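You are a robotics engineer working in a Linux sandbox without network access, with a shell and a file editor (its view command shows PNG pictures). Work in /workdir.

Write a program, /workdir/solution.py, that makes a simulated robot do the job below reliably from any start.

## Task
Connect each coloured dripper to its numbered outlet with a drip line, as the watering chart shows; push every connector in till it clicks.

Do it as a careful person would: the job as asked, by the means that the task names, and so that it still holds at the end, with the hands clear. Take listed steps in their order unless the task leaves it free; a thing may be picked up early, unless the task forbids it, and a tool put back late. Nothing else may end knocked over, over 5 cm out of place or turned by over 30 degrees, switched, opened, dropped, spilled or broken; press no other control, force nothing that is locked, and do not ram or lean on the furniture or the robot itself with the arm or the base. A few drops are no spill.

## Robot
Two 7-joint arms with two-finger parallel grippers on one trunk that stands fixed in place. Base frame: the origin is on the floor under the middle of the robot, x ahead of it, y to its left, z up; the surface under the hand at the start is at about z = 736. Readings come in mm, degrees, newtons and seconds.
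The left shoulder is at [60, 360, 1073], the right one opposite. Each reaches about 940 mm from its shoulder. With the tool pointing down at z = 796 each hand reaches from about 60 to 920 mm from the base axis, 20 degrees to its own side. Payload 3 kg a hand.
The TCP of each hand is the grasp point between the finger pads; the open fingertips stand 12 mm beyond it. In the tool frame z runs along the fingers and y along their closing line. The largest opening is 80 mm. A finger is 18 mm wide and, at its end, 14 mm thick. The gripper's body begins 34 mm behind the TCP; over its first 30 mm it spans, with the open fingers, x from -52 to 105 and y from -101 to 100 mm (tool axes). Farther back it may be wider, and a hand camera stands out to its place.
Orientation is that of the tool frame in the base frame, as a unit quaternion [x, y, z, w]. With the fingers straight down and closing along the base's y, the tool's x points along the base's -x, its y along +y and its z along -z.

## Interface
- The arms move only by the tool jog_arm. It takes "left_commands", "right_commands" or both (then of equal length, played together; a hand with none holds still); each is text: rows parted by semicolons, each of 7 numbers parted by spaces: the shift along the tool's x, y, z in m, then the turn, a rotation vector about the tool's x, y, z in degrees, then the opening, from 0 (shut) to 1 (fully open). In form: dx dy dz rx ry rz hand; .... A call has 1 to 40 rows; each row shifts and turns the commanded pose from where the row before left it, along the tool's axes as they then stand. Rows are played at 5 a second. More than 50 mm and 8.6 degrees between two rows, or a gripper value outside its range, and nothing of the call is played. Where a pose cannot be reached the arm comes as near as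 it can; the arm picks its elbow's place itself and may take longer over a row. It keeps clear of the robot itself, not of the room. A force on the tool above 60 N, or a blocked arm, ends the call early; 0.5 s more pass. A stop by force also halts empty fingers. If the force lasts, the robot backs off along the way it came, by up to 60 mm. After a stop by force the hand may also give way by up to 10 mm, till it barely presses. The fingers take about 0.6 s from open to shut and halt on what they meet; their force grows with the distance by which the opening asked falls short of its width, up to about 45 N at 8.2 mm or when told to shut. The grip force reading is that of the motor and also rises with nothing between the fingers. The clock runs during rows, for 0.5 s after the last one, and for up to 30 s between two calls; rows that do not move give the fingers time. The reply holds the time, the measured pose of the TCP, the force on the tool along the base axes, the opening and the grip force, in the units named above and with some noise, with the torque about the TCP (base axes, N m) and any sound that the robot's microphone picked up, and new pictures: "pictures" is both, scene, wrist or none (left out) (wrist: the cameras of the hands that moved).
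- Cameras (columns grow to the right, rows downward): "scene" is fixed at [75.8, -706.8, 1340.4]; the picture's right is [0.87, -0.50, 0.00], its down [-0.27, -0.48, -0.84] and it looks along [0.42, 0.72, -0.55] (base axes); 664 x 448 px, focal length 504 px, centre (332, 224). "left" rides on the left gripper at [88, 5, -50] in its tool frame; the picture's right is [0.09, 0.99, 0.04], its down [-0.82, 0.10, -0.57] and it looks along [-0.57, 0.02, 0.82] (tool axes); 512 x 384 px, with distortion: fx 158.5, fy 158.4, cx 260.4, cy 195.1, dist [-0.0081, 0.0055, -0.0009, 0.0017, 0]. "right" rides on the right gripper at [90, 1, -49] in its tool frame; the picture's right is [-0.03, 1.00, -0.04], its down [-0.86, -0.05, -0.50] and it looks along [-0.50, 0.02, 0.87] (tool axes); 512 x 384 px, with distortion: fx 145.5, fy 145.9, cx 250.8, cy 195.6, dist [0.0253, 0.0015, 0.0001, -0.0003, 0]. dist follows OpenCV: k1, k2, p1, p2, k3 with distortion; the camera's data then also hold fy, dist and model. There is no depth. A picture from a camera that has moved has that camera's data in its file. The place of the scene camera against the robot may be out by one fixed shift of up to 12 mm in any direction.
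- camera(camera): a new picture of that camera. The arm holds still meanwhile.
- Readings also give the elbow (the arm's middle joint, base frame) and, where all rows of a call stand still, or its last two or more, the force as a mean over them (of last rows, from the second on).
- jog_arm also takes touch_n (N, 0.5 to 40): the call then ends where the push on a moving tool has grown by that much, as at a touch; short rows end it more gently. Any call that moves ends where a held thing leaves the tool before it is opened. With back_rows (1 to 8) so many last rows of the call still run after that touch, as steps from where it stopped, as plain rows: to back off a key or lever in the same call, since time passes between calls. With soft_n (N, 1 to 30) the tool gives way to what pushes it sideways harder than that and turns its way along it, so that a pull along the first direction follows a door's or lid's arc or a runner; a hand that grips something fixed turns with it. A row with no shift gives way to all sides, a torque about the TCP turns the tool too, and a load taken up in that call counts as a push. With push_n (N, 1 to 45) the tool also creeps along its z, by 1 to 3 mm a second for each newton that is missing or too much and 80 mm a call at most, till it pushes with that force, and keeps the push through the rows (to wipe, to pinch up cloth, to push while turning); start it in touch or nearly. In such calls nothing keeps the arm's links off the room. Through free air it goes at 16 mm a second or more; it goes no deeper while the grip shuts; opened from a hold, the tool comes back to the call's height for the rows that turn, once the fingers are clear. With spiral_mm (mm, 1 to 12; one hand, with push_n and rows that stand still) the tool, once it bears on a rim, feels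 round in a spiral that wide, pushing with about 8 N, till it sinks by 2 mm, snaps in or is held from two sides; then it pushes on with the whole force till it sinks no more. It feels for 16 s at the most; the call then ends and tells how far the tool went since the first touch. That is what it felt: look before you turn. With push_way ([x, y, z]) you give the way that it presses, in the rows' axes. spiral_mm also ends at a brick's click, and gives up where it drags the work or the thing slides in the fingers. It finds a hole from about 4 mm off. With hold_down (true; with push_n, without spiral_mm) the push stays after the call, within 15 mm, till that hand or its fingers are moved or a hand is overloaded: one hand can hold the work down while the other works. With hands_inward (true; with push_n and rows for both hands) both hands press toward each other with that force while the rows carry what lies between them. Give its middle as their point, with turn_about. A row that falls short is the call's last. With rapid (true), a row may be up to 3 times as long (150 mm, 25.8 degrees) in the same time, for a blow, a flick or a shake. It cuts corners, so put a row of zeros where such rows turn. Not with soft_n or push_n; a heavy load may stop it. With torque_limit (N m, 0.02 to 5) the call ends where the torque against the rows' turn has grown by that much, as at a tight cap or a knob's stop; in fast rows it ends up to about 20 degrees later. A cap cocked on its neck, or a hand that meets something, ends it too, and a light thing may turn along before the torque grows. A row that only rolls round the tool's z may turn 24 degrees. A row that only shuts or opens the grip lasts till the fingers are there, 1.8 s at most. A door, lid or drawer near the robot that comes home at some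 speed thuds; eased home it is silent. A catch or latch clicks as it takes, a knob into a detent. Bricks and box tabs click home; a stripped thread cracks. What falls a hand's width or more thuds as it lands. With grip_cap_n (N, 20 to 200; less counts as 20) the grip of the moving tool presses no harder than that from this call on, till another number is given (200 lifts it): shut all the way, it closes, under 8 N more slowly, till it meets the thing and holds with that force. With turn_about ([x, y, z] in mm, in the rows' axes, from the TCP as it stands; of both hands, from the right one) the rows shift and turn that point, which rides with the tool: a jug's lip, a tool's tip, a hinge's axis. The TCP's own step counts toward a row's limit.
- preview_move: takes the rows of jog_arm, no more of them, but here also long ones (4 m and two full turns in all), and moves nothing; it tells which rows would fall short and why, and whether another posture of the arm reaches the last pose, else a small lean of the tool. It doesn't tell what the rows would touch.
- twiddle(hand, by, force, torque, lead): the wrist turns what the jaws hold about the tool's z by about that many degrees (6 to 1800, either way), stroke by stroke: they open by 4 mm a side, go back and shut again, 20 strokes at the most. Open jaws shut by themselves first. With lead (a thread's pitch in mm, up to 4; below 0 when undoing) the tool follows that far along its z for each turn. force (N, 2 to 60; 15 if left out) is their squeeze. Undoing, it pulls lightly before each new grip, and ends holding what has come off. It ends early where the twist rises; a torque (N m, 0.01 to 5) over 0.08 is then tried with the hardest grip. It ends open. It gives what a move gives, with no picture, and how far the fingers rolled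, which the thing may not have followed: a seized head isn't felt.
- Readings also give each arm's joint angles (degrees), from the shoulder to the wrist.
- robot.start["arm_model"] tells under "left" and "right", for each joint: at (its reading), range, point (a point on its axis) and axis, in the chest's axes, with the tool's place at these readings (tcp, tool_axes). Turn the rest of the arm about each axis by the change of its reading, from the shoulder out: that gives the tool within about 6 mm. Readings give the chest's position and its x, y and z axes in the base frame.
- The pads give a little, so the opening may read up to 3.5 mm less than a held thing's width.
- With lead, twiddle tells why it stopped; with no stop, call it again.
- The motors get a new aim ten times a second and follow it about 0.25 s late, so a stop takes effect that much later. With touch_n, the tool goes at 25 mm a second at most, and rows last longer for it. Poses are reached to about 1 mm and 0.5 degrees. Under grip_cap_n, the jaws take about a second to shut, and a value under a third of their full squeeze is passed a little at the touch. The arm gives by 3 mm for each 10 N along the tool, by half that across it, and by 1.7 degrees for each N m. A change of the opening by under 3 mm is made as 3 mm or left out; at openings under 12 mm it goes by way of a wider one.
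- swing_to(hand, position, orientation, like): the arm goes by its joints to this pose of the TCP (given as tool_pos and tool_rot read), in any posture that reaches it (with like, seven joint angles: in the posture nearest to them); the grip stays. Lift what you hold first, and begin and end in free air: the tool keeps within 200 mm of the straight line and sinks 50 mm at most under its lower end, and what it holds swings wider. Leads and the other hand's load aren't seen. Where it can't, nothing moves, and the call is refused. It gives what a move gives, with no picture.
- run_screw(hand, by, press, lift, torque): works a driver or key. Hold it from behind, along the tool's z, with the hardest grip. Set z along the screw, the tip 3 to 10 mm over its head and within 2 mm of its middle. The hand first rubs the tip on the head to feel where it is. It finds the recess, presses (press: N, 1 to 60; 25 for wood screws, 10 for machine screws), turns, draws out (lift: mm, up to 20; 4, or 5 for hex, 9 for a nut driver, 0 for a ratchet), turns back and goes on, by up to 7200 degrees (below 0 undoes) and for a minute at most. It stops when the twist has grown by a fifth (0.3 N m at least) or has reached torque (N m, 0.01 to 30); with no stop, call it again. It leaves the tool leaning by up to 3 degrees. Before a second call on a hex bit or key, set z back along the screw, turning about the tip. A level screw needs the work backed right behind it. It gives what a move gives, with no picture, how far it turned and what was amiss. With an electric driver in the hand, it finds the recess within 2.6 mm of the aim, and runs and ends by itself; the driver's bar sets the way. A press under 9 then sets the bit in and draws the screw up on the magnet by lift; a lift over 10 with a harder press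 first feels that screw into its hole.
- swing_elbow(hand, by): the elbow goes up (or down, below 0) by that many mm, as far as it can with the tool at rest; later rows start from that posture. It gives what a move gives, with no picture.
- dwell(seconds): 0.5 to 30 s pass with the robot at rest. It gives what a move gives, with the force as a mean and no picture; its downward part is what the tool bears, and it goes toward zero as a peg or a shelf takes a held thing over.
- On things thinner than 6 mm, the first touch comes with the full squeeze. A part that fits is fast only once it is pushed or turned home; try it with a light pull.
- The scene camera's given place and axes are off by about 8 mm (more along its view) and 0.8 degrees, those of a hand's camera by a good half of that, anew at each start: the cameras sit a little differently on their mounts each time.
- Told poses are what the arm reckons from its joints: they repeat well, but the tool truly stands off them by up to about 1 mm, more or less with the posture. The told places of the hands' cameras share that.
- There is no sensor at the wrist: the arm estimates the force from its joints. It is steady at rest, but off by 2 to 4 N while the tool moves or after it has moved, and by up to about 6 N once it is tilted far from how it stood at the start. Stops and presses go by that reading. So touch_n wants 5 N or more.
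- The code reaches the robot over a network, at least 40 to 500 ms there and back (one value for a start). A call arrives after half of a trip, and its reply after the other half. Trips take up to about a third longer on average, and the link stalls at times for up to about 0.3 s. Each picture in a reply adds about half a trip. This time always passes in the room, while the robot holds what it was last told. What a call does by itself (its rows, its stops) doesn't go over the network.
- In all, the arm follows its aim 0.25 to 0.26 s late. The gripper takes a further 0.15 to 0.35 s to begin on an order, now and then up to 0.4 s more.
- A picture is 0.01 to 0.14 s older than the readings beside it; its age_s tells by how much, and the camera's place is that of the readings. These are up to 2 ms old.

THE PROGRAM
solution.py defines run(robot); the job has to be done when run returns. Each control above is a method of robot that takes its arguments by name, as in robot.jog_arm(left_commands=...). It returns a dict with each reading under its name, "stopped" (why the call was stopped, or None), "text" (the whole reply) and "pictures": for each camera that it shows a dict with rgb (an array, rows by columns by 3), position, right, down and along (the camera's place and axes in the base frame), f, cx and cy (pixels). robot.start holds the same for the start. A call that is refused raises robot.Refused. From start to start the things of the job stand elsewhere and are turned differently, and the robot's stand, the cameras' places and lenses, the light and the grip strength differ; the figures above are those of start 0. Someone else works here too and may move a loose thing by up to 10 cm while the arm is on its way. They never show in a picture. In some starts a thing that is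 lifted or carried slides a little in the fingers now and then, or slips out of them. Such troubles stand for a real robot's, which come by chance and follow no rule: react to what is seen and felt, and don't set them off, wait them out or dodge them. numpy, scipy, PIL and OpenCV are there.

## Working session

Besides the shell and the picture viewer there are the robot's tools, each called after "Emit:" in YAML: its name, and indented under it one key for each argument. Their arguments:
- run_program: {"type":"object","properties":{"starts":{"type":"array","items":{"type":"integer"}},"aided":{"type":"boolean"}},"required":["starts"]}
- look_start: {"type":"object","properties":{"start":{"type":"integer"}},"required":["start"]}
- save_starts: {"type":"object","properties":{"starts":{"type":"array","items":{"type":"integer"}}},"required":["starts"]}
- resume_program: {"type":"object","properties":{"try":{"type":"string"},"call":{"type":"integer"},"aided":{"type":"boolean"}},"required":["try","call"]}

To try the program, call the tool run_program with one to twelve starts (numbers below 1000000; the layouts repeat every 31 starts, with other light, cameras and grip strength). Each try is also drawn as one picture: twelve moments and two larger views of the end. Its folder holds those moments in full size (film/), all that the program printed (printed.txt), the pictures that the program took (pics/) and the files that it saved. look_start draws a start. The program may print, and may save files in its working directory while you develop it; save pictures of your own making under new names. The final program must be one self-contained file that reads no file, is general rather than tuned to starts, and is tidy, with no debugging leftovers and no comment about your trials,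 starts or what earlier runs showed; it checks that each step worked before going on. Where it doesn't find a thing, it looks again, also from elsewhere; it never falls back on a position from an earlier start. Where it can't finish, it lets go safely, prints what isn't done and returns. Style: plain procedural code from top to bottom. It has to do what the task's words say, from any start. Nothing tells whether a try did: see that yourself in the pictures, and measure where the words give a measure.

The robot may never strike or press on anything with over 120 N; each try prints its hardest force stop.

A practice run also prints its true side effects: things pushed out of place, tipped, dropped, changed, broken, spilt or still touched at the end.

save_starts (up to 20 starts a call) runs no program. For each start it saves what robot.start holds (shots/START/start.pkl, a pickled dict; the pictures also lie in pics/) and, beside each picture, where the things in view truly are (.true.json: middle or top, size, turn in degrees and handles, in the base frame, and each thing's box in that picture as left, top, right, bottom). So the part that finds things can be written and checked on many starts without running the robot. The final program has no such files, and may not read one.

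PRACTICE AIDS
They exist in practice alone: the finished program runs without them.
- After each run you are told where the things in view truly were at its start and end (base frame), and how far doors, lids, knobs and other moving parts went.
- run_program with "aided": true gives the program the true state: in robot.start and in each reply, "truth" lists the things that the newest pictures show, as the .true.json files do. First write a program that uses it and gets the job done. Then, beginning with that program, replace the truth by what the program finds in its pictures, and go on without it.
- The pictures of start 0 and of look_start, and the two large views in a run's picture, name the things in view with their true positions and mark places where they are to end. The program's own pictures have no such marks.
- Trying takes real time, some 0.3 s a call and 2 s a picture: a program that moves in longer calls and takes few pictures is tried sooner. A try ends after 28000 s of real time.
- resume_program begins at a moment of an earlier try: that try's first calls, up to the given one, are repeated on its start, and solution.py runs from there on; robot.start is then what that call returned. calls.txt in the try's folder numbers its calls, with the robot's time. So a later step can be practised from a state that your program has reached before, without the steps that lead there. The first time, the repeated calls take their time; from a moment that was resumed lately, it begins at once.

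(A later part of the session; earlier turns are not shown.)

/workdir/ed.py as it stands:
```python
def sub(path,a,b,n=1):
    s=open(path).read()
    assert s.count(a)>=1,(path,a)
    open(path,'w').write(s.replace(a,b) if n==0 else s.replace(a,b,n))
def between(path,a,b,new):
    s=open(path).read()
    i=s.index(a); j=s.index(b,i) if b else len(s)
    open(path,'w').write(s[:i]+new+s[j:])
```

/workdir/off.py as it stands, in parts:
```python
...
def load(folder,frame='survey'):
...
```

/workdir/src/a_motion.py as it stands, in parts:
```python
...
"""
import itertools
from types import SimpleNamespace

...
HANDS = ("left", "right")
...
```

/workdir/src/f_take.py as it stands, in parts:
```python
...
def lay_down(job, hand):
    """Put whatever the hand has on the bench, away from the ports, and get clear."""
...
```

```bash
cd /workdir && cat src/g_plug.py src/h_line.py src/zz_debug.py; cat build.sh tt.sh check.py
```

```text
# ---------------------------------------------------------------- plugging in

def presenting(job, hand, centre, tilt=0.0):
    """The pose that has the held connector at that place, pointing at the ports."""
    offset, axis = job.held[hand]
    axes = attitude(0, np.degrees(np.arctan2(axis[2], -axis[0])) + tilt)
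    return centre - axes @ offset, axes


def plugging_tilt(job, hand, port):
    """The least tilt of the held connector with which the hand has room to push it home."""
    for tilt in (0, 2, 4, -3):
        place, axes = presenting(job, hand, seated(job, port).centre, tilt)
        if clearance(job, (place, axes)) > 1.5 and axes[0, 2] < 0.5 and place[0] + 12 * axes[0, 2] < -7:
            return tilt
    trace("  no room", clearance(job, (place, axes)), axes[0, 2], place[0] + 12 * axes[0, 2])
    return give_up(job, hand, "a connector has slid too far in the fingers")


def seen_in_hand(job, view, expected, across):
    """A held connector, by the top of its body's front and the place where its line enters."""
    def span(middle, way):
        steps = np.arange(-26, 26, 0.1)
        points = middle + steps[:, None, None] * way + np.arange(-1.2, 1.3, 0.6)[:, None] * np.cross(way, axis)
        runs, _ = ndimage.label(sample(view, orange, points)[0].min(1) > 0.5)
        return steps[runs == np.bincount(runs, runs > 0).argmax()][[0, -1]]

    orange = orange_share(job, view, 0.28)
    centre, axis, up = expected.centre, expected.axis, np.cross(expected.axis, across)
    (tail, _, _), (back, front, _), _ = CONNECTOR
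    front_rise = span(centre + front * axis, up)[1] - RADIUS
    tail_rise = span(centre + tail * axis, up)[0] - LINE_RADIUS
    slope = (front_rise - tail_rise) / (front - tail)
    return new_connector(centre + (front_rise - slope * front) * up, unit(axis + slope * up))


def look_in_hand(job, hand):
    """See how the connector sits in the fingers now; the hand must point at the ports."""
    expected = in_hand(job, hand)
    connector = seen_in_hand(job, snap(job, hand), expected, tool_pose(job, hand)[1][:, 1])
    trace("in hand", hand, connector.centre - expected.centre, connector.tilt - expected.tilt, connector.match, job.reading[hand + "_opening"], true_offset(job, connector))
    mark(job, "inhand")
    if length(connector.centre - expected.centre) > 7 or abs(connector.tilt - expected.tilt) > 25:
        give_up(job, hand, "a connector does not sit well in the fingers")
    hold_as(job, hand, connector)


def push(job, hand, rise=0.0, **options):
    """Push toward the ports with the whole force, meanwhile rising by that much."""
    axes = tool_pose(job, hand)[1]
    rows = [np.zeros(6)] * 7 + [np.r_[rise / 4 * axes[2], 0, 0, 0]] * 4 + [np.zeros(6)] * 3
    play(job, {hand: rows}, push_n=45, push_way=list(axes[0]), **options)
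    trace("pushed", tool_pose(job, hand)[0] - job.ports[3], force(job, hand), job.reading[hand + "_opening"])


def caught_in_hole(job, hand):
    """Tell whether the held connector's tip resists a light move to the side."""
    pose = shifted(tool_pose(job, hand), -0.5 * AHEAD)
    move(job, {hand: [pose]})
    move(job, {hand: [shifted(pose, [0, 5, 0])]}, step=0.7, touch_n=6)
    caught = bool(job.reading["stopped"])
    trace("caught", tool_pose(job, hand)[0] - pose[0], force(job, hand), caught)
    move(job, {hand: [pose]})
    return caught


def seen_in(job, hand, port):
    """The connector in this port as it looks from above, or None."""
    home = seated(job, port)
    for aside in (0, 8, -8):
        patch = patch_around(job, look_down(job, hand, [(0, home.centre[1] + aside)], 115), home.centre)
        connector = fit_near(patch, home, np.array([6, 0.7, 0.4, 1, 1]))
        trace("seen in", port, connector.centre - home.centre, connector.match, true_offset(job, connector))
        mark(job, "seated")
        if connector.match > 0.5 and connector.centre[0] > -23:
            return connector
    return None


def let_go(job, hand):
    job.held[hand] = None
    set_fingers(job, hand, AJAR)
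    pose = tool_pose(job, hand)
    move(job, {hand: [shifted(pose, [-3, 0, 30]), shifted(pose, [-35, 0, 70])]}, step=15)


def press_home(job, hand, port, x):
    """Push a connector that sticks in its port on the back of its body, raising its sagging tail."""
    pose, clicks = at(x - 30, job.ports[port][1], job.ports[port][2] + 1, 0, 8), job.clicks
    job.opening[hand] = AJAR - 4
    move(job, {hand: [shifted(pose, [-10, 0, 40])]}, step=10)
    if move(job, {hand: [pose]}, step=5, touch_n=7):
        set_fingers(job, hand, 12)
        move(job, {hand: [shifted(pose, 14 * AHEAD)]}, step=1, touch_n=6)
        set_fingers(job, hand, 0)
        trace("  tail", tool_pose(job, hand)[0] - job.ports[port], job.reading[hand + "_opening"])
        for rise in (1, 4, 7, 10):
            if job.clicks == clicks and job.reading[hand + "_opening"] > 2:
                move(job, {hand: [(np.r_[tool_pose(job, hand)[0][0], pose[0][1:]] + rise * UP, pose[1])]})
                push(job, hand, rise=3)
    let_go(job, hand)


def make_sure(job, hand, port):
    """See that a connector is in its port, and press it again if it has not clicked."""
    job.plugged.discard(port)
    for presses_left in (2, 1, 0):
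        connector, clicks = seen_in(job, hand, port), job.clicks
        if not connector or connector.centre[0] < seated(job, port).centre[0] - 5:
            job.clicked.discard(port)
        if not connector:
            raise Mishap(f"the connector did not stay in port {port}")
        if port in job.clicked or not presses_left:
            break
        press_home(job, hand, port, connector.centre[0])
        if job.clicks > clicks:
            job.clicked.add(port)
    job.plugged.add(port)


def plug_in(job, hand, port):
    """Feel for the hole with the held connector, push it in till it clicks, and let go."""
    hole, clicks = job.ports[port], job.clicks
    carry(job, {hand: [presenting(job, hand, hole + [-45, 0, 35])]})
    for search in (3, 5, 7):
        look_in_hand(job, hand)
        tilt = plugging_tilt(job, hand, port)
        home = presenting(job, hand, seated(job, port).centre, tilt)
        ready = presenting(job, hand, hole + [-28, 0, 0.7 - 0.4 * tilt], tilt)
        trace("  tilt", tilt, np.degrees(np.arcsin(home[1][0, 2])))
        carry(job, {hand: [shifted(ready, [-4, 0, 18]), ready]}, touch=9)
        push(job, hand, spiral_mm=search)
        if job.clicks > clicks or caught_in_hole(job, hand):
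            if job.clicks == clicks and tool_pose(job, hand)[0][0] < home[0][0]:
                push(job, hand, rise=2)
            let_go(job, hand)
            if job.clicks > clicks:
                job.clicked.add(port)
            return make_sure(job, hand, port)
        slid = tool_pose(job, hand)[0][0] > home[0][0] - 5
        carry(job, {hand: [shifted(tool_pose(job, hand), -14 * AHEAD)]}, touch=25)
        if slid:
            break
    give_up(job, hand, f"the connector did not go into port {port}")


# ---------------------------------------------------------------- one line

HANG_HEIGHT = 590.0             # of the held tail, when the line hangs clear of everything
DROOP = 40.0                    # how far a held line runs on before it hangs straight down
TOPPLE = 60.0                   # how far a hanging end comes along as it is laid down
ATTEMPTS = 6


def holding_up(job, hand, x, y, z, yaw=0.0):
    """A pose with the held tail at that height, from which the line hangs down over (x, y)."""
    aside = length((np.array([x, y, z + 150]) - shoulder(job, hand))[1:])
    axes = leaning(yaw, min(roomy_pitch(job, hand, x + 40, aside), z / 8))
    connector = in_hand(job, hand, (np.zeros(3), axes))
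    droop = 2 * DROOP * np.sin(np.radians(45 - connector.tilt / 2)) * direction(connector.yaw)
    return np.array([x, y, z]) + droop - tail_of(connector), axes


def lift_clear(job, hand):
    """Lift the held line from among the others, keeping it drawn, till it hangs free."""
    y = tail_of(in_hand(job, hand))[1]
    bounds = [y - 300 * SIDE[hand], shoulder(job, hand)[1] - 420 * SIDE[hand]]
    bounds += [job.ports[port][1] + 60 * SIDE[hand] for port in job.plugged]
    top = np.clip(max(bounds, key=lambda bound: bound * SIDE[hand]), -350, 350)
    for share, z in ((0, 250), (0.5, 420), (1, HANG_HEIGHT)):
        carry(job, {hand: [holding_up(job, hand, LANE - 15, y + share * (top - y), z)]})
        raise_elbow(job, hand)


def lay_out(job, hand, spot, last_y):
    """Lower the hanging end onto that spot, and lay the line out till the hand is at last_y."""
    def pose_at(aside):
        x = min(spot[0] + np.interp(aside, (260, LINE_LENGTH), (0, 40)), LANE + 25)
        z = np.interp(aside, (0, 90, 250, LINE_LENGTH), (530, 480, 350, 130))
        return holding_up(job, hand, x, spot[1] + way * (aside - TOPPLE), z, way * aside / 12)

    way = np.sign(last_y - spot[1])
    span = min(abs(last_y - spot[1]) + TOPPLE, LINE_LENGTH)
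    carry(job, {hand: [shifted(pose_at(0), (HANG_HEIGHT - 530) * UP)]})
    for part in np.linspace(0, span, 9).reshape(3, 3):
        raise_elbow(job, hand)
        if not move(job, {hand: [pose_at(aside) for aside in part]}, step=10, turn=4):
            check_holds(job)
            carry(job, {hand: [pose_at(part[-1])]})
    raise_elbow(job, hand)
    trace("laid", hand, np.round(job.reading[hand + "_joint angles"]))
    check_holds(job)


def tug(job, hand):
    """Draw the line straight, away from its anchor; tell whether it came taut at its full length."""
    anchor = anchor_for(job, hand)
    carry(job, {hand: [tail_pose(job, hand, anchor, LINE_LENGTH - 25)]})
    move(job, {hand: [tail_pose(job, hand, anchor, LINE_LENGTH + 30)]}, step=1.7, touch_n=6)
    taut = bool(job.reading["stopped"])
    trace("tug", hand, taut, length(tail_of(in_hand(job, hand)) - anchor), [force(job, h) for h in HANDS])
    check_holds(job)
    move(job, {hand: [tail_pose(job, hand, anchor, LINE_LENGTH - 25)]}, step=15)
    return taut


def take_first_end(job):
    """Take any loose line by one end, above all one that the next connection would cover."""
    def worth(connector):
        inward = SIDE[hand] * (job.ports[job.goal[hand]][1] - connector.centre[1])
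        return 200 * (inward > -70) + 0.25 * inward - 400 * (SIDE[hand] * connector.axis[1] < -0.3)

    for hand, stretch in (("right", (job.row_end["right"] - 120, 20)), ("left", (job.limit["left"] - 40, 40)),
                          ("right", (job.limit["right"] + 40, -100))):
        if take(job, hand, stretch, worth):
            return
        park(job, hand)
    raise Mishap("no loose line can be taken")


def take_second_end(job, hand):
    """Take the loose end of the line that is held or plugged at its other end, and prove it by a tug."""
    def worth(connector):
        expected = connector.centre if job.last_seen[hand] is None else job.last_seen[hand]
        astray = length((connector.centre - expected) * [0.5, 1, 0])
        near_enough = length(tail_of(connector) - anchor_for(job, hand)) < LINE_LENGTH + 20
        return -30 * astray if astray < 70 and near_enough else None

    if job.last_seen[hand] is None:
        stretch = anchor_for(job, hand)[1] + SIDE[hand] * np.array([30, 450])
    else:
        stretch = job.last_seen[hand][1] + np.array([-55, 55])
    if not take(job, hand, stretch, worth):
        job.last_seen[hand] = None
        raise Mishap("the other end of the line cannot be taken")
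    if not tug(job, hand):
        lay_down(job, hand)
        job.failed_at += [job.last_seen[hand]] * 4
        job.last_seen[hand] = None
        raise Mishap("the end that was taken belongs to another line")


def share_line(job, holder):
    """Lay the far end of the held line out for the other hand; together they bring it to its ports."""
    def cost(points):
        to_take, to_hold = ((points - shoulder(job, h))[..., :2] for h in (hand, holder))
        across = np.abs(to_hold[..., 1])
        beyond = [length(to_take) - 690, length(to_hold) - 640, (across - 430) / 4, across - 520]
        return np.maximum(beyond, 0).sum(0) + 2 * overtwist(job, hand, points, 95 * SIDE[hand])

    hand = OTHER[holder]
    spot = clear_spot(job, cost)
    lift_clear(job, holder)
    lay_out(job, holder, spot, job.limit[holder] - 20 * SIDE[holder])
    job.last_seen[hand] = spot
    take_second_end(job, hand)
    y = job.ports[job.goal["left"]][1]
    carry(job, {"left": [easy(job, "left", LANE, y, CARRY_HEIGHT + 25)],
                "right": [easy(job, "right", LANE, y - LINE_LENGTH + 20, CARRY_HEIGHT + 25)]})
    carry(job, {"right": [easy(job, "right", LANE + 30, y - LINE_LENGTH + 70)]})


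def plug_in_alone(job, port):
    """With the right hand, lay the far end of the held line out to the right, and plug the near one in."""
    y = job.ports[port][1]
    spot = clear_spot(job, lambda points: np.maximum(np.abs(points[..., 1] - (y - 385)) - 25, 0) / 2)
    lift_clear(job, "right")
    lay_out(job, "right", spot, y - 30)
    plug_in(job, "right", port)
    withdraw(job, "right")
    job.last_seen["right"] = spot


def connect_once(job):
    """Go on with one line from wherever it stands."""
    if job.plugged.isdisjoint(job.goal.values()):
        if not any(job.held.values()):
            take_first_end(job)
        if job.held["right"] and job.goal["right"] in COLOURS:
            plug_in_alone(job, job.goal["left"])
        else:
            share_line(job, "right" if job.held["right"] else "left")
    for hand, port in job.goal.items():
        if port not in job.plugged:
            if not job.held[hand]:
                take_second_end(job, hand)
            plug_in(job, hand, port)
            park(job, hand)


def connect(job, colour):
    """Join a dripper to its outlet, beginning afresh after each mishap."""
    pair = sorted((colour, job.chart[colour]), key=lambda port: -job.ports[port][1])
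    job.goal, job.last_seen, job.failed_at = dict(zip(HANDS, pair)), dict.fromkeys(HANDS), []
    for attempts_left in reversed(range(ATTEMPTS)):
        if job.plugged.issuperset(pair):
            return
        try:
            connect_once(job)
        except (Mishap, job.robot.Refused) as mishap:
            print(f"{colour}: {mishap}")
            trace("MISHAP", colour, mishap)
            for hand in HANDS:
                if not (job.held[hand] and attempts_left):
                    lay_down(job, hand)


def inspect(job):
    """Look at every port again, press home what has not clicked, and forget what has come out."""
    for hand in HANDS:
        own = [port for port in job.plugged if SIDE[hand] * (job.ports[port][1] - 20) > 0]
        for port in sorted(own, key=lambda p: -SIDE[hand] * job.ports[p][1]):
            try:
                make_sure(job, hand, port)
            except Mishap as mishap:
                print(mishap)
        park(job, hand)
    mark(job, "inspect")


def run(robot):
    job = SimpleNamespace(
        robot=robot, reading=dict(robot.start, pictures={}), origin=ROUGH_BENCH_HEIGHT * UP, axes=np.eye(3),
        aim={h: read_pose(robot.start, h) for h in HANDS}, opening=dict.fromkeys(HANDS, WIDE),
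        mount={h: np.zeros(6) for h in HANDS}, gain={}, held=dict.fromkeys(HANDS),
        last_seen=dict.fromkeys(HANDS), clicks=0, ports={}, chart={}, goal={}, plugged=set(), clicked=set())
    try:
        find_row(job)
        calibrate(job)
        find_ports(job)
        read_chart(job)
        mark(job, "ready")
        for hand in HANDS:
            park(job, hand)
        clear_row(job)
        for _ in range(2):
            for colour in sorted(COLOURS, key=lambda c: -job.ports[c][1]):
                trace("=====", colour)
                connect(job, colour)
                mark(job, "line")
            inspect(job)
            if job.plugged == set(job.ports):
                break
    except (Stuck, robot.Refused) as trouble:
        print("Cannot go on:", trouble)
        for hand in HANDS:
            if job.held[hand]:
                lay_down(job, hand)
    undone = [colour for colour in COLOURS if not job.clicked >= {colour, job.chart.get(colour)}]
    print("Not connected: " + ", ".join(undone) if undone else "All five drippers are connected.")


import pickle as _pickle, copy as _copy, time as _time, sys as _sys, traceback as _tb
_LOG=[]; _OUT=[]
def _fmt(a):
    if isinstance(a,(float,np.floating)): return f"{a:.2f}"
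    if isinstance(a,np.ndarray): return np.array2string(a,precision=1,suppress_small=True,max_line_width=250)
    if isinstance(a,(list,tuple)): return '('+' '.join(_fmt(x) for x in a)+')'
    return str(a)
def trace(*a):
    t=[r['time'] for k,r in _LOG if k=='reply' and 'time' in r]
    s=f"#{sum(k=='reply' for k,r in _LOG)-1} t{t[-1] if t else 0} "+' '.join(_fmt(x) for x in a)
    if _LOG: _OUT.append(s)
    else: print(s)
    if a[0]=='MISHAP' and sum('MISHAP' in l for l in _OUT)>=_MAXM: raise Stuck('debug: too many mishaps')
    if a[0]=='=====' and sum('=====' in l for l in _OUT)>_MAXL: raise Stuck('debug: enough lines')
_MAXM=6; _MAXL=99
def true_near(job,hand,spot):
    r=job.robot.camera(camera=hand)
    T=[(np.array(t['centre'])-job.origin)@job.axes for t in r.get('truth') or [] if t['name']=='line connector']
    return [t for t in T if t[2]>25 and t[0]<-30]
def true_offset(job,connector):
    T=[(np.array(t['centre'])-job.origin)@job.axes for t in job.reading.get('truth') or [] if t['name']=='line connector']
    T=[t-connector.centre for t in T if length(t-connector.centre)<25]
    return ('TRUE',min(T,key=length)) if T else ''
def mark(job,name):
    _LOG.append(('mark',(name,{k:_copy.deepcopy(v) for k,v in vars(job).items() if k not in ('robot','reading','views')})))
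class _Spy:
    def __init__(s,robot): s._r=robot; s.start=robot.start; s.Refused=robot.Refused; s._keep(robot.start,'start',{})
    def _keep(s,r,name,kw):
        d=dict(r); d['call']=(name,kw); d['pictures']={c:dict(p,rgb=cv2.imencode('.png',np.asarray(p['rgb']))[1]) for c,p in (r.get('pictures') or {}).items()}
        d['who']=[f.name for f in _tb.extract_stack()[-9:-2]]
        _LOG.append(('reply',d))
        odd=[l.replace('out of reach, approached as far as the arm can','OOR')[:100] for l in r['text'].split('\n') if not l.startswith(('left_','right_','chest','time','left joints','right joints','taken','stops so far','every row'))]
        if odd and name!='swing_elbow': trace('   ..',[w for w in d['who'] if w not in ('move','play')][-2:],odd)
    def __getattr__(s,name):
        def f(**kw):
            r=getattr(s._r,name)(**kw); s._keep(r,name,kw); return r
        return f
_run=run
def run(robot):
    t=_time.time(); c=_time.process_time()
    try: _run(_Spy(robot))
    finally:
        trace('real',_time.time()-t,'cpu',_time.process_time()-c,'pics',sum(len(r['pictures']) for k,r in _LOG if k=='reply'))
        _pickle.dump(_LOG,open('log.pkl','wb')); open('trace.txt','w').write('\n'.join(_OUT)+'\n')
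#!/bin/sh
cd /workdir && cat src/[a-y]_*.py src/zz_debug.py > solution.py && python3 -c "import solution" && (python3 -m pyflakes solution.py 2>/dev/null; true)
#!/bin/sh
# compact trace
sed -e '1,4d' -e '/(plug_in push_in) (stopped in row/d' -e '/ tug) (stopped in row/d' -e 's/the force on the tool changed by as much as was asked.*/TOUCH/' -e 's/the \(left\|right\) tool went since the first touch/went/' -e 's/; the comm.*//' -e 's/  */ /g' "$1/trace.txt" | cut -c1-${2:-190}
"""check end state of aided runs from log truth: which ports joined, depth"""
import pickle,sys,numpy as np
for run in sys.argv[1:]:
    L=pickle.load(open(run+'/log.pkl','rb'))
    tr=open(run+'/trace.txt').read().split('\n')
    c=lambda s:sum(s in l for l in tr)
    print(run,'mish',c('MISHAP'),'rake',c(' rake '),'nudge',c(' nudge '),'rev',c('grip (180'),'crowd2',c('crowded 2'),'press',c(' tail '),'halt',c('carry halted'),'OOR',c('OOR'),'thud',c('thud'),'snaps',c('snap'),'uncaught',sum('caught [' in l and 'False' in l for l in tr),tr[-2][-40:])
```

```bash
cd /workdir && ./tt.sh runs/021_start32 200 | grep -n "MISHAP\|OOR\|halted\|=====" ; ./tt.sh runs/021_start65 200 | grep -n "MISHAP\|OOR\|halted\|====="; grep -h " tilt " runs/021*/trace.txt | awk '{print $4, int($5)}' | sort | uniq -c
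```

```text
4:#32 t69.5 ===== red
30:#119 t290.7 ===== yellow
59:#242 t577.7 .. (plug_in carry) (left hand OOR: row 2 (row 2: joint 3 at its end (1 is at the shoulder); short by 5.0 mm and 1.0 degr)
60:#243 t579.2 .. (plug_in carry) (left hand OOR: row 2 (row 2: joint 3 at its end (1 is at the shoulder); short by 4.0 mm and 0.0 degr)
61:#244 t592.0 .. (plug_in push) (left hand OOR: row 2, 3, 4, 5, 6, 7, 8, 9, 10, 11, 12, 13, 14 (row 2: joint 3 at its end (1 is at th)
66:#250 t600.3 .. (plug_in carry) (left hand OOR: row 2 (row 2: joint 3 at its end (1 is at the shoulder); short by 8.0 mm and 1.0 degr)
67:#250 t600.3 carry halted (([-42. 287.7 56.8] [-35.6 284.6 65.6] [ 1.1 2. -1.2]))
68:#253 t603.8 .. (plug_in carry) (left hand OOR: row 1 (row 1: joint 3 at its end (1 is at the shoulder); short by 10.0 mm and 1.0 deg)
69:#253 t603.8 carry halted (([-42. 287.5 58.1] [-35.6 284.6 65.6] [ 1.4 0.9 -0.3]))
70:#256 t607.3 .. (plug_in carry) (left hand OOR: row 1 (row 1: joint 3 at its end (1 is at the shoulder); short by 9.0 mm and 1.0 degr)
71:#256 t607.3 carry halted (([-40.5 286.8 59.1] [-35.6 284.6 65.6] [-0.4 0. 0. ]))
72:#258 t609.4 MISHAP yellow a hand could not bring its connector where it should go
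88:#333 t789.6 MISHAP yellow there is no room for the fingers
111:#415 t996.8 ===== blue
146:#561 t1340.5 ===== white
175:#642 t1565.8 ===== green
7:#45 t96.2 ===== red
32:#156 t339.7 .. (look_down look_from) (left hand OOR: row 1 (row 1: joint 6, 7 at its end (1 is at the shoulder); short by 1.0 mm and 3.0 d)
34:#160 t343.3 .. (park withdraw) (left hand OOR: row 1 (row 1: joint 6, 7 at its end (1 is at the shoulder); short by 4.0 mm and 1.0 d)
35:#162 t345.3 .. (connect_once park) (left hand OOR: row 1 (row 1: joint 6, 7 at its end (1 is at the shoulder); short by 37.0 mm and 3.0 )
37:#164 t347.3 .. (park unwind) (left hand OOR: row 1 (row 1: joint 6, 7 at its end (1 is at the shoulder); short by 37.0 mm and 1.0 )
46:#184 t395.7 ===== yellow
80:#298 t683.0 ===== blue
138:#545 t1208.1 ===== white
165:#624 t1437.6 .. (plug_in push) (right hand OOR: row 14 (row 14: joint 3 at its end (1 is at the shoulder); short by 0.0 mm and 0.0 d went: [9.8, 0.2, -0.8] heard: snap stopped in row 14 (right hand): 
170:#635 t1463.5 ===== green
      1 0 10
      1 0 12
      4 0 13
      4 0 14
     21 0 15
     22 0 16
      5 0 17
      2 0 18
      2 0 20
```

```bash
cd /workdir && ./tt.sh runs/021_start32 200 | sed -n 30,111p; cat calls.py
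```

```text
#119 t290.7 ===== yellow
#124 t299.6 survey right ([-163 -143 7 -83 91] [-141 -268 7 -85 90] [ -65 -199 7 -76 88] [-206 -372 8 -104 90])
#124 t299.6 ranked ((-245 (0 19) False -143) (-57 (0 19) False -268) (-289 None False -198) (-82 (0 19) False -371))
#127 t310.5 grasp right [-140.7 -267.7 7.2 -84.2 -1.9 91. ] crowded 2 grip (0 19) (TRUE [-0.4 -1.1 0.5])
#130 t316.9 down [-0.7 -0. -0. ] [-0.1 -0.3 0.7] [ 62. 32. -38. 151. 14. 10. 95.]
#131 t318.5 shut 14.40 68.20
#132 t321.2 spot [-148. -362.7 4. ] room 45.00 worth 40.39
#143 t347.1 survey right ([-163 -143 8 -83 91] [ -65 -199 7 -76 88] [-206 -372 8 -104 90] [-148 -364 8 -86 90])
#143 t347.1 ranked ((-245 (0 19) False -143) (-289 None False -198) (117 (0 19) False -371) (119 (0 19) False -363))
#146 t358.3 grasp right [-148.2 -363.5 7.1 -85.7 -1.6 90.7] crowded 0 grip (0 19) (TRUE [-0.8 -0. 0.7])
#149 t365.8 down [0.8 0. 0.4] [0.3 0.6 1.5] [ 48. 32. -36. 153. 22. 2. 78.]
#150 t367.4 shut 14.40 67.40
#153 t374.1 spot [-212. 79.8 4. ] room 45.00 worth 42.38
#167 t439.2 laid right [ 57. 8. -56. 155. 56. 8. -14.]
#171 t445.8 survey left ([-170 161 8 115 91] [-224 76 8 95 89])
#171 t445.8 ranked ((-397 (180 0) False 75))
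#177 t455.9 survey left ([-171 161 8 115 91] [-224 75 8 92 89] [-40 335 8 90 88] [-125 385 7 62 87])
#183 t470.5 grasp left [-224.5 75.3 7.3 94. 3.9 91.8] crowded 0 grip (180 0) (TRUE [0.1 0.7 0.4])
#186 t477.0 down [-0.6 -0.1 0.6] [ 1.1 0.2 -0.1] [ 36. 26. 7. 146. -20. 9. -21.]
#187 t478.6 shut 14.40 67.70
#188 t481.4 spot [-213. 294.4 4. ] room 44.91 worth 25.96
#210 t519.9 survey left ([-170 160 8 116 91] [-40 335 8 90 88] [-212 294 8 86 88] [-125 385 8 62 88])
#210 t519.9 ranked ((189 (0 19) False 294))
#219 t534.0 grasp left [-212.7 294.8 7.6 85. -1.5 90.8] crowded 0 grip (0 19) (TRUE [-0.3 0.9 0.2])
#222 t540.6 down [0. 0.5 0.3] [2. 1.5 0.7] [-98. -30. 140. 162. 39. 9. 93.]
#223 t542.2 shut 14.40 67.60
#233 t561.8 tug left True 497.37 ([ 1.3 -5.1 0.7] [1.1 2.9 0.4])
#241 t575.7 in hand left [ 0. -0. 0.6] 3.27 1.00 14.40 (TRUE [ 1. -0.1 -0.7])
#241 t575.7 tilt 0 15.72
#242 t577.7 .. (plug_in carry) (left hand OOR: row 2 (row 2: joint 3 at its end (1 is at the shoulder); short by 5.0 mm and 1.0 degr)
#243 t579.2 .. (plug_in carry) (left hand OOR: row 2 (row 2: joint 3 at its end (1 is at the shoulder); short by 4.0 mm and 0.0 degr)
#244 t592.0 .. (plug_in push) (left hand OOR: row 2, 3, 4, 5, 6, 7, 8, 9, 10, 11, 12, 13, 14 (row 2: joint 3 at its end (1 is at th)
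#244 t592.0 pushed [-30.4 286.3 11.8] [-1. 0.3 0.1] 14.40
#246 t595.8 caught [-0.1 6.2 0. ] [ 1.4 -0.7 0.2] False
#249 t598.6 in hand left [-0. -0. 0.5] 1.31 1.00 14.40 (TRUE [ 0.7 -0.2 -1.8])
#249 t598.6 tilt 0 14.41
#250 t600.3 .. (plug_in carry) (left hand OOR: row 2 (row 2: joint 3 at its end (1 is at the shoulder); short by 8.0 mm and 1.0 degr)
#250 t600.3 carry halted (([-42. 287.7 56.8] [-35.6 284.6 65.6] [ 1.1 2. -1.2]))
#253 t603.8 .. (plug_in carry) (left hand OOR: row 1 (row 1: joint 3 at its end (1 is at the shoulder); short by 10.0 mm and 1.0 deg)
#253 t603.8 carry halted (([-42. 287.5 58.1] [-35.6 284.6 65.6] [ 1.4 0.9 -0.3]))
#256 t607.3 .. (plug_in carry) (left hand OOR: row 1 (row 1: joint 3 at its end (1 is at the shoulder); short by 9.0 mm and 1.0 degr)
#256 t607.3 carry halted (([-40.5 286.8 59.1] [-35.6 284.6 65.6] [-0.4 0. 0. ]))
#258 t609.4 MISHAP yellow a hand could not bring its connector where it should go
#275 t636.0 parked left [-150. 10. 148. 153. -9. 35. 8.]
#281 t648.4 unwound left [ 11. -27. 1. 140. 0. 67. 14.]
#284 t652.2 spot [-113. 133.2 4. ] room 32.02 worth 20.74
#298 t712.7 laid right [ 33. 13. -28. 146. 35. 8. 10.]
#302 t720.7 survey left ([-168 162 8 111 92] [-138 139 8 79 89])
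#302 t720.7 ranked ((-1586 (180 0) False 161) (-605 None True 138))
#302 t720.7 nudge left [-188.3 199.9 17.7] [-154.2 112.9 17.7]
#305 t728.7 down [ 0.7 -0.2 0.4] [-1.4 -1.1 1.2]
#311 t741.6 survey left ([-105 119 8 66 89] [-132 92 8 113 90])
#311 t741.6 ranked ((-945 None False 119) (-1615 None True 91))
#311 t741.6 rake left [-104.9 119.1 8.4] 66.34 at -99.87 83.49 room 9.00
#314 t750.1 down [-0. -0. -0.4] [ 0.3 -0. -0.6]
#321 t762.8 survey left ([-158 98 8 107 76])
#321 t762.8 ranked ((-827 (180 0) False 98))
#327 t773.5 survey left ([-40 335 8 90 88] [-128 375 7 72 87] [-159 98 9 104 78])
#333 t789.6 MISHAP yellow there is no room for the fingers
#340 t802.1 parked left [ 6. -8. -8. 153. -2. 35. 3.]
#340 t802.1 spot [-204. 19.1 4. ] room 45.00 worth 34.86
#354 t863.0 laid right [ 111. -9. -130. 155. -6. 4. 24.]
#358 t870.7 survey left ([-157 99 8 105 89] [-208 22 8 85 88] [-165 -159 8 -94 91])
#358 t870.7 ranked ((-93 (0 19) False 21))
#361 t879.3 grasp left [-207.8 22.4 7.6 83.8 -1.4 90.4] crowded 0 grip (0 19) (TRUE [-0.3 0.7 0.1])
#364 t885.5 down [-0.5 0.6 0.6] [ 2. -0.3 0.2] [113. 55. -55. 126. 50. 47. 109.]
#365 t886.9 shut 14.40 67.70
#370 t902.6 tug left True 496.99 ([-0.3 -3.3 -0.3] [0.2 4.3 0.7])
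#383 t930.3 in hand left [-0. 0. 0.3] 2.78 1.00 14.40 (TRUE [ 1.2 -0.3 -0.5])
#383 t930.3 tilt 0 15.96
#386 t939.4 .. (plug_in push) (went: [5.0, 0.3, 0.1] heard: snap stopped in row 14 (left hand): it sank and bears again, or is held from two sides
#386 t939.4 pushed [-15.3 284.7 8.4] [-4. -1.1 1. ] 14.40
#392 t948.0 seen in yellow [ 1.2 -0.2 0. ] 0.80 (TRUE [-1. -0.2 -0.2])
#399 t956.8 parked left [ 14. -8. -16. 153. -4. 35. 4.]
#401 t962.2 in hand right [-0. 0. -0.1] 3.11 1.00 14.40 (TRUE [ 0.4 -0.1 0. ])
#401 t962.2 tilt 0 15.76
#404 t970.5 .. (plug_in push) (went: [7.5, 0.3, 0.1] heard: snap stopped in row 14 (right hand): it sank and bears again, or is held from two sides
#404 t970.5 pushed [-15.7 -40.3 7.8] [-1.3 -1.5 -0.1] 14.40
#407 t976.0 seen in 4 [ 0.5 0.1 -0.1] 0.85 (TRUE [-0.1 -0.2 -0. ])
#412 t986.2 parked right [ 95. -13. -121. 134. -18. 40. -16.]
#414 t993.9 unwound right [ 4. -22. 1. 136. 0. 66. 2.]
#415 t996.8 ===== blue
# usage: calls.py folder first last : poses per call, with the expected pose from the rows
import sys,pickle,numpy as np
from scipy.spatial.transform import Rotation as R
np.set_printoptions(precision=1,suppress=True,linewidth=250)
L=pickle.load(open(sys.argv[1]+'/log.pkl','rb'))
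log=[r for k,r in L if k=='reply']
m=[r[1] for k,r in L if k=='mark'][-1]
O,A=m['origin'],m['axes']
a,b=int(sys.argv[2]),int(sys.argv[3])
prev=None
for n,r in enumerate(log):
    if 'left_tool_pos' not in r: continue
    if a<=n<=b:
        name,kw=r['call']
        hs=[h for h in('left','right') if h+'_commands' in kw or kw.get('hand')==h]
        for h in hs:
            p=np.array(prev[h+'_tool_pos']);M=R.from_quat(prev[h+'_tool_rot']).as_matrix();nr=0
            for row in kw.get(h+'_commands','').split(';'):
                if row.strip():
                    v=np.array(row.split(),float);p=p+M@v[:3]*1000;M=M@R.from_rotvec(np.radians(v[3:6])).as_matrix();nr+=1
            q=np.array(r[h+'_tool_pos']);N=R.from_quat(r[h+'_tool_rot']).as_matrix()
            e=R.from_matrix(A.T@N@np.diag([-1,1,-1])).as_euler('ZXY',degrees=True)
            print(n,r['time'],[w for w in r['who'] if w not in('move','play')][-1],h[0],nr,'t'+str(kw.get('touch_n','')),(q-O)@A,e[[0,2,1]]*[1,-1,1],'err',(q-p)@A,'%.1f'%np.degrees(R.from_matrix(M.T@N).magnitude()),'F',np.array(r[h+'_wrist_force'])@A,'o',r[h+'_opening'],'STOP' if r['stopped'] else '', np.array(r[h+'_joint angles']).round().astype(int) if len(sys.argv)>4 else '')
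    prev=r
```

```bash
cd /workdir && ./tt.sh runs/021_start65 200 | sed -n '7,46p;138,170p'; python3 -c "
import pickle
s=pickle.load(open('shots/0/start.pkl','rb'))
print(s['arm_model']['left']['range'], s['arm_model']['right']['range'])"
```

```text
#45 t96.2 ===== red
#50 t105.7 survey right ([-232 -170 7 -88 89] [-71 -52 8 -95 90] [ -89 -163 8 -92 90] [-186 -283 8 -108 89] [ -80 -260 8 -91 87])
#50 t105.7 ranked ((-52 (0 19) False -170) (-403 None False -52) (-300 None False -163) (-80 (0 19) False -283) (-195 None False -260))
#53 t115.2 grasp right [-231.8 -170.8 7.1 -87.1 -1.7 90.1] crowded 0 grip (0 19) (TRUE [ 0.4 -0.3 0.1])
#56 t121.4 down [ 0.1 0.5 -0.6] [0.7 1. 1.1] [-67. -32. 132. 164. 58. 18. 94.]
#57 t122.9 shut 14.60 61.20
#60 t132.5 spot [-199. 87. 4.] room 44.28 worth 33.28
#74 t191.8 laid right [-133. 13. 112. 164. -34. 17. 51.]
#78 t197.5 survey left ([-72 -52 8 -94 91] [-206 81 8 94 89] [-217 210 7 127 90] [-56 276 8 82 89])
#78 t197.5 ranked ((-383 (180 0) False 81))
#84 t206.5 survey left ([-105 470 8 136 89] [-55 277 8 81 90] [-206 82 7 92 90] [-217 210 7 128 89] [-73 375 8 81 90] [-71 -52 8 -94 91])
#90 t219.2 grasp left [-206.6 80.8 7. 92.8 2.7 92. ] crowded 0 grip (180 0) (TRUE [0. 1.6 0.2])
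#93 t225.4 down [-0. -0.2 0.1] [0.7 2.5 1. ] [ 28. 24. 16. 150. -41. 10. -2.]
#94 t227.0 shut 14.60 61.50
#95 t229.7 spot [-179. 300. 4.] room 44.94 worth 28.11
#117 t267.9 survey left ([-217 211 8 128 89] [-74 375 8 82 91] [-56 276 8 84 92] [-179 301 8 85 90] [-106 470 8 136 90])
#117 t267.9 ranked ((-2359 None False 276) (182 (0 19) False 300))
#126 t280.9 grasp left [-179. 301.2 7.5 84.2 -3.2 92.1] crowded 0 grip (0 19) (TRUE [-0.4 0.7 0.7])
#129 t287.1 down [-0.3 -0.6 -0.4] [0.2 1.9 1.6] [-84. -31. 136. 163. 63. 12. 76.]
#130 t288.7 shut 14.60 61.10
#139 t305.1 tug left True 495.62 ([ 1.4 -2.5 -0.2] [ 1.2 4.8 -1.2])
#148 t321.3 in hand left [-0. 0. -0.2] 2.29 1.00 14.60 (TRUE [ 0. -0.1 0.5])
#148 t321.3 tilt 0 16.31
#151 t332.2 .. (plug_in push) (went: [9.4, -0.2, -0.6] heard: snap stopped in row 14 (left hand): it sank and bears again, or is held from two sides
#151 t332.2 pushed [-15.7 384.6 6.8] [-3.2 0.3 -1.5] 14.60
#156 t339.7 .. (look_down look_from) (left hand OOR: row 1 (row 1: joint 6, 7 at its end (1 is at the shoulder); short by 1.0 mm and 3.0 d)
#157 t339.7 seen in red [ 0.5 -0.3 0. ] 0.88 (TRUE [-0.5 0.4 -0.2])
#160 t343.3 .. (park withdraw) (left hand OOR: row 1 (row 1: joint 6, 7 at its end (1 is at the shoulder); short by 4.0 mm and 1.0 d)
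#162 t345.3 .. (connect_once park) (left hand OOR: row 1 (row 1: joint 6, 7 at its end (1 is at the shoulder); short by 37.0 mm and 3.0 )
#163 t346.4 parked left [-112. -27. 100. 150. -121. -32. 119.]
#164 t347.3 .. (park unwind) (left hand OOR: row 1 (row 1: joint 6, 7 at its end (1 is at the shoulder); short by 37.0 mm and 1.0 )
#165 t351.8 unwound left [ 15. -39. 1. 147. 1. 71. 17.]
#170 t360.2 in hand right [ 0. 0. -0.1] 2.13 1.00 14.60 (TRUE [ 1.1 -0.1 0.7])
#170 t360.2 tilt 0 16.93
#173 t369.8 .. (plug_in push) (went: [10.2, -0.3, -0.7] heard: snap stopped in row 14 (right hand): it sank and bears again, or is held from two sides
#173 t369.8 pushed [-15.6 39.7 6.1] [-3.8 1.7 -0.2] 14.60
#176 t375.2 seen in 2 [-0.4 -0.5 -0. ] 0.81 (TRUE [ 0.4 0.4 -0.4])
#181 t385.0 parked right [-142. 14. 108. 147. -21. 39. -18.]
#183 t393.0 unwound right [ -1. -38. 4. 147. 3. 71. 0.]
#184 t395.7 ===== yellow
#545 t1208.1 ===== white
#550 t1217.2 survey right ([-111 -179 8 -66 88] [ -61 -265 7 -65 86])
#550 t1217.2 ranked ((-18 (0 19) False -179) (-140 None False -265))
#553 t1227.8 grasp right [-110.4 -179.8 7.1 -64.2 -3. 90.3] crowded 2 grip (0 19) (TRUE [-0.2 -0.1 0.1])
#556 t1233.9 down [ 0.3 0.5 -0.1] [-0.7 1.6 -0.8] [ 95. 39. -46. 152. 61. 15. 55.]
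#557 t1235.5 shut 14.30 60.60
#558 t1238.1 spot [-123. -270.8 4. ] room 45.28 worth 37.58
#569 t1262.1 survey right ([-124 -272 7 -71 86] [ -56 -284 7 -58 87])
#569 t1262.1 ranked ((178 (0 19) False -271) (-274 None False -283))
#572 t1271.8 grasp right [-123. -272.2 7.5 -68.5 -3.5 88.4] crowded 0 grip (0 19) (TRUE [ 0.3 -0.4 -0.3])
#575 t1278.8 down [-0.2 0.5 0.3] [-0.4 2.2 0.3] [ 61. 27. -31. 163. 33. -4. 67.]
#576 t1280.3 shut 14.30 61.40
#579 t1286.4 spot [-181. -364.9 4. ] room 45.22 worth 26.80
#593 t1351.9 laid right [ 17. 17. 33. 131. -49. 31. 49.]
#595 t1356.1 in hand right [-0. -0. -0.2] 4.90 1.00 14.60 (TRUE [ 0.7 -0.5 -0.1])
#595 t1356.1 tilt 0 14.25
#598 t1370.6 .. (plug_in push) (went: [14.9, 0.3, -1.0] heard: snap stopped in row 14 (right hand): it sank and bears again, or is held from two sides
#598 t1370.6 pushed [-9.7 79.9 7.3] [-6.2 1.8 0.4] 14.60
#601 t1376.5 seen in 1 [ 1.7 -0.2 -0. ] 0.78 (TRUE [-0.7 0.1 -0.4])
#606 t1385.4 survey right ([-187 -359 8 -90 89] [ -38 -344 8 -50 86])
#606 t1385.4 ranked ((-190 (0 19) False -359))
#609 t1393.7 grasp right [-187. -359.6 7.4 -88.5 -2.5 90.6] crowded 0 grip (0 19) (TRUE [ 0.2 -0.6 -0.2])
#612 t1399.8 down [-0.7 0.4 0. ] [-0.2 3.9 0.6] [-86. -51. 126. 163. 98. 29. 32.]
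#613 t1401.3 shut 14.30 61.30
#618 t1416.4 tug right True 497.10 ([ 1.4 -0. -2.3] [ 2.3 7.5 -1.6])
#621 t1427.2 in hand right [-0. -0. -0.1] 1.64 1.00 14.30 (TRUE [ 1.4 -0.1 -0.3])
#621 t1427.2 tilt 0 17.24
#624 t1437.6 .. (plug_in push) (right hand OOR: row 14 (row 14: joint 3 at its end (1 is at the shoulder); short by 0.0 mm and 0.0 d went: [9.8, 0.2, -0.8] heard: snap stopped in row 14 (right hand): 
#624 t1437.6 pushed [ -15.3 -185. 7.1] [-6.4 3.4 1.4] 14.30
#627 t1443.6 seen in white [-0.5 -0.5 -0.1] 0.84 (TRUE [ 1.4 0.1 -0.7])
#632 t1451.9 parked right [-147. 11. 113. 148. -17. 38. -21.]
#634 t1460.7 unwound right [ -1. -38. 4. 147. 3. 71. 0.]
#635 t1463.5 ===== green
[[-164.0, 164.0], [-99.0, 99.0], [-164.0, 164.0], [6.0, 174.0], [-164.0, 164.0], [-33.0, 179.0], [-209.0, 119.0]] [[-164.0, 164.0], [-99.0, 99.0], [-164.0, 164.0], [6.0, 174.0], [-164.0, 164.0], [-33.0, 179.0], [-209.0, 119.0]]
```

```bash
cd /workdir && cp -r src exp/src_v4 && python3 - <<'E'
from ed import sub
sub('src/h_line.py','''        for hand in HANDS:
            if job.held[hand]:
                lay_down(job, hand)
    undone''','''        for hand in HANDS:
            if job.opening[hand] == 0:
                with contextlib.suppress(robot.Refused):
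                    lay_down(job, hand)
    undone''')
sub('src/a_motion.py','import itertools\n','import contextlib\nimport itertools\n')
E
./build.sh
```

```text
(no output)
```

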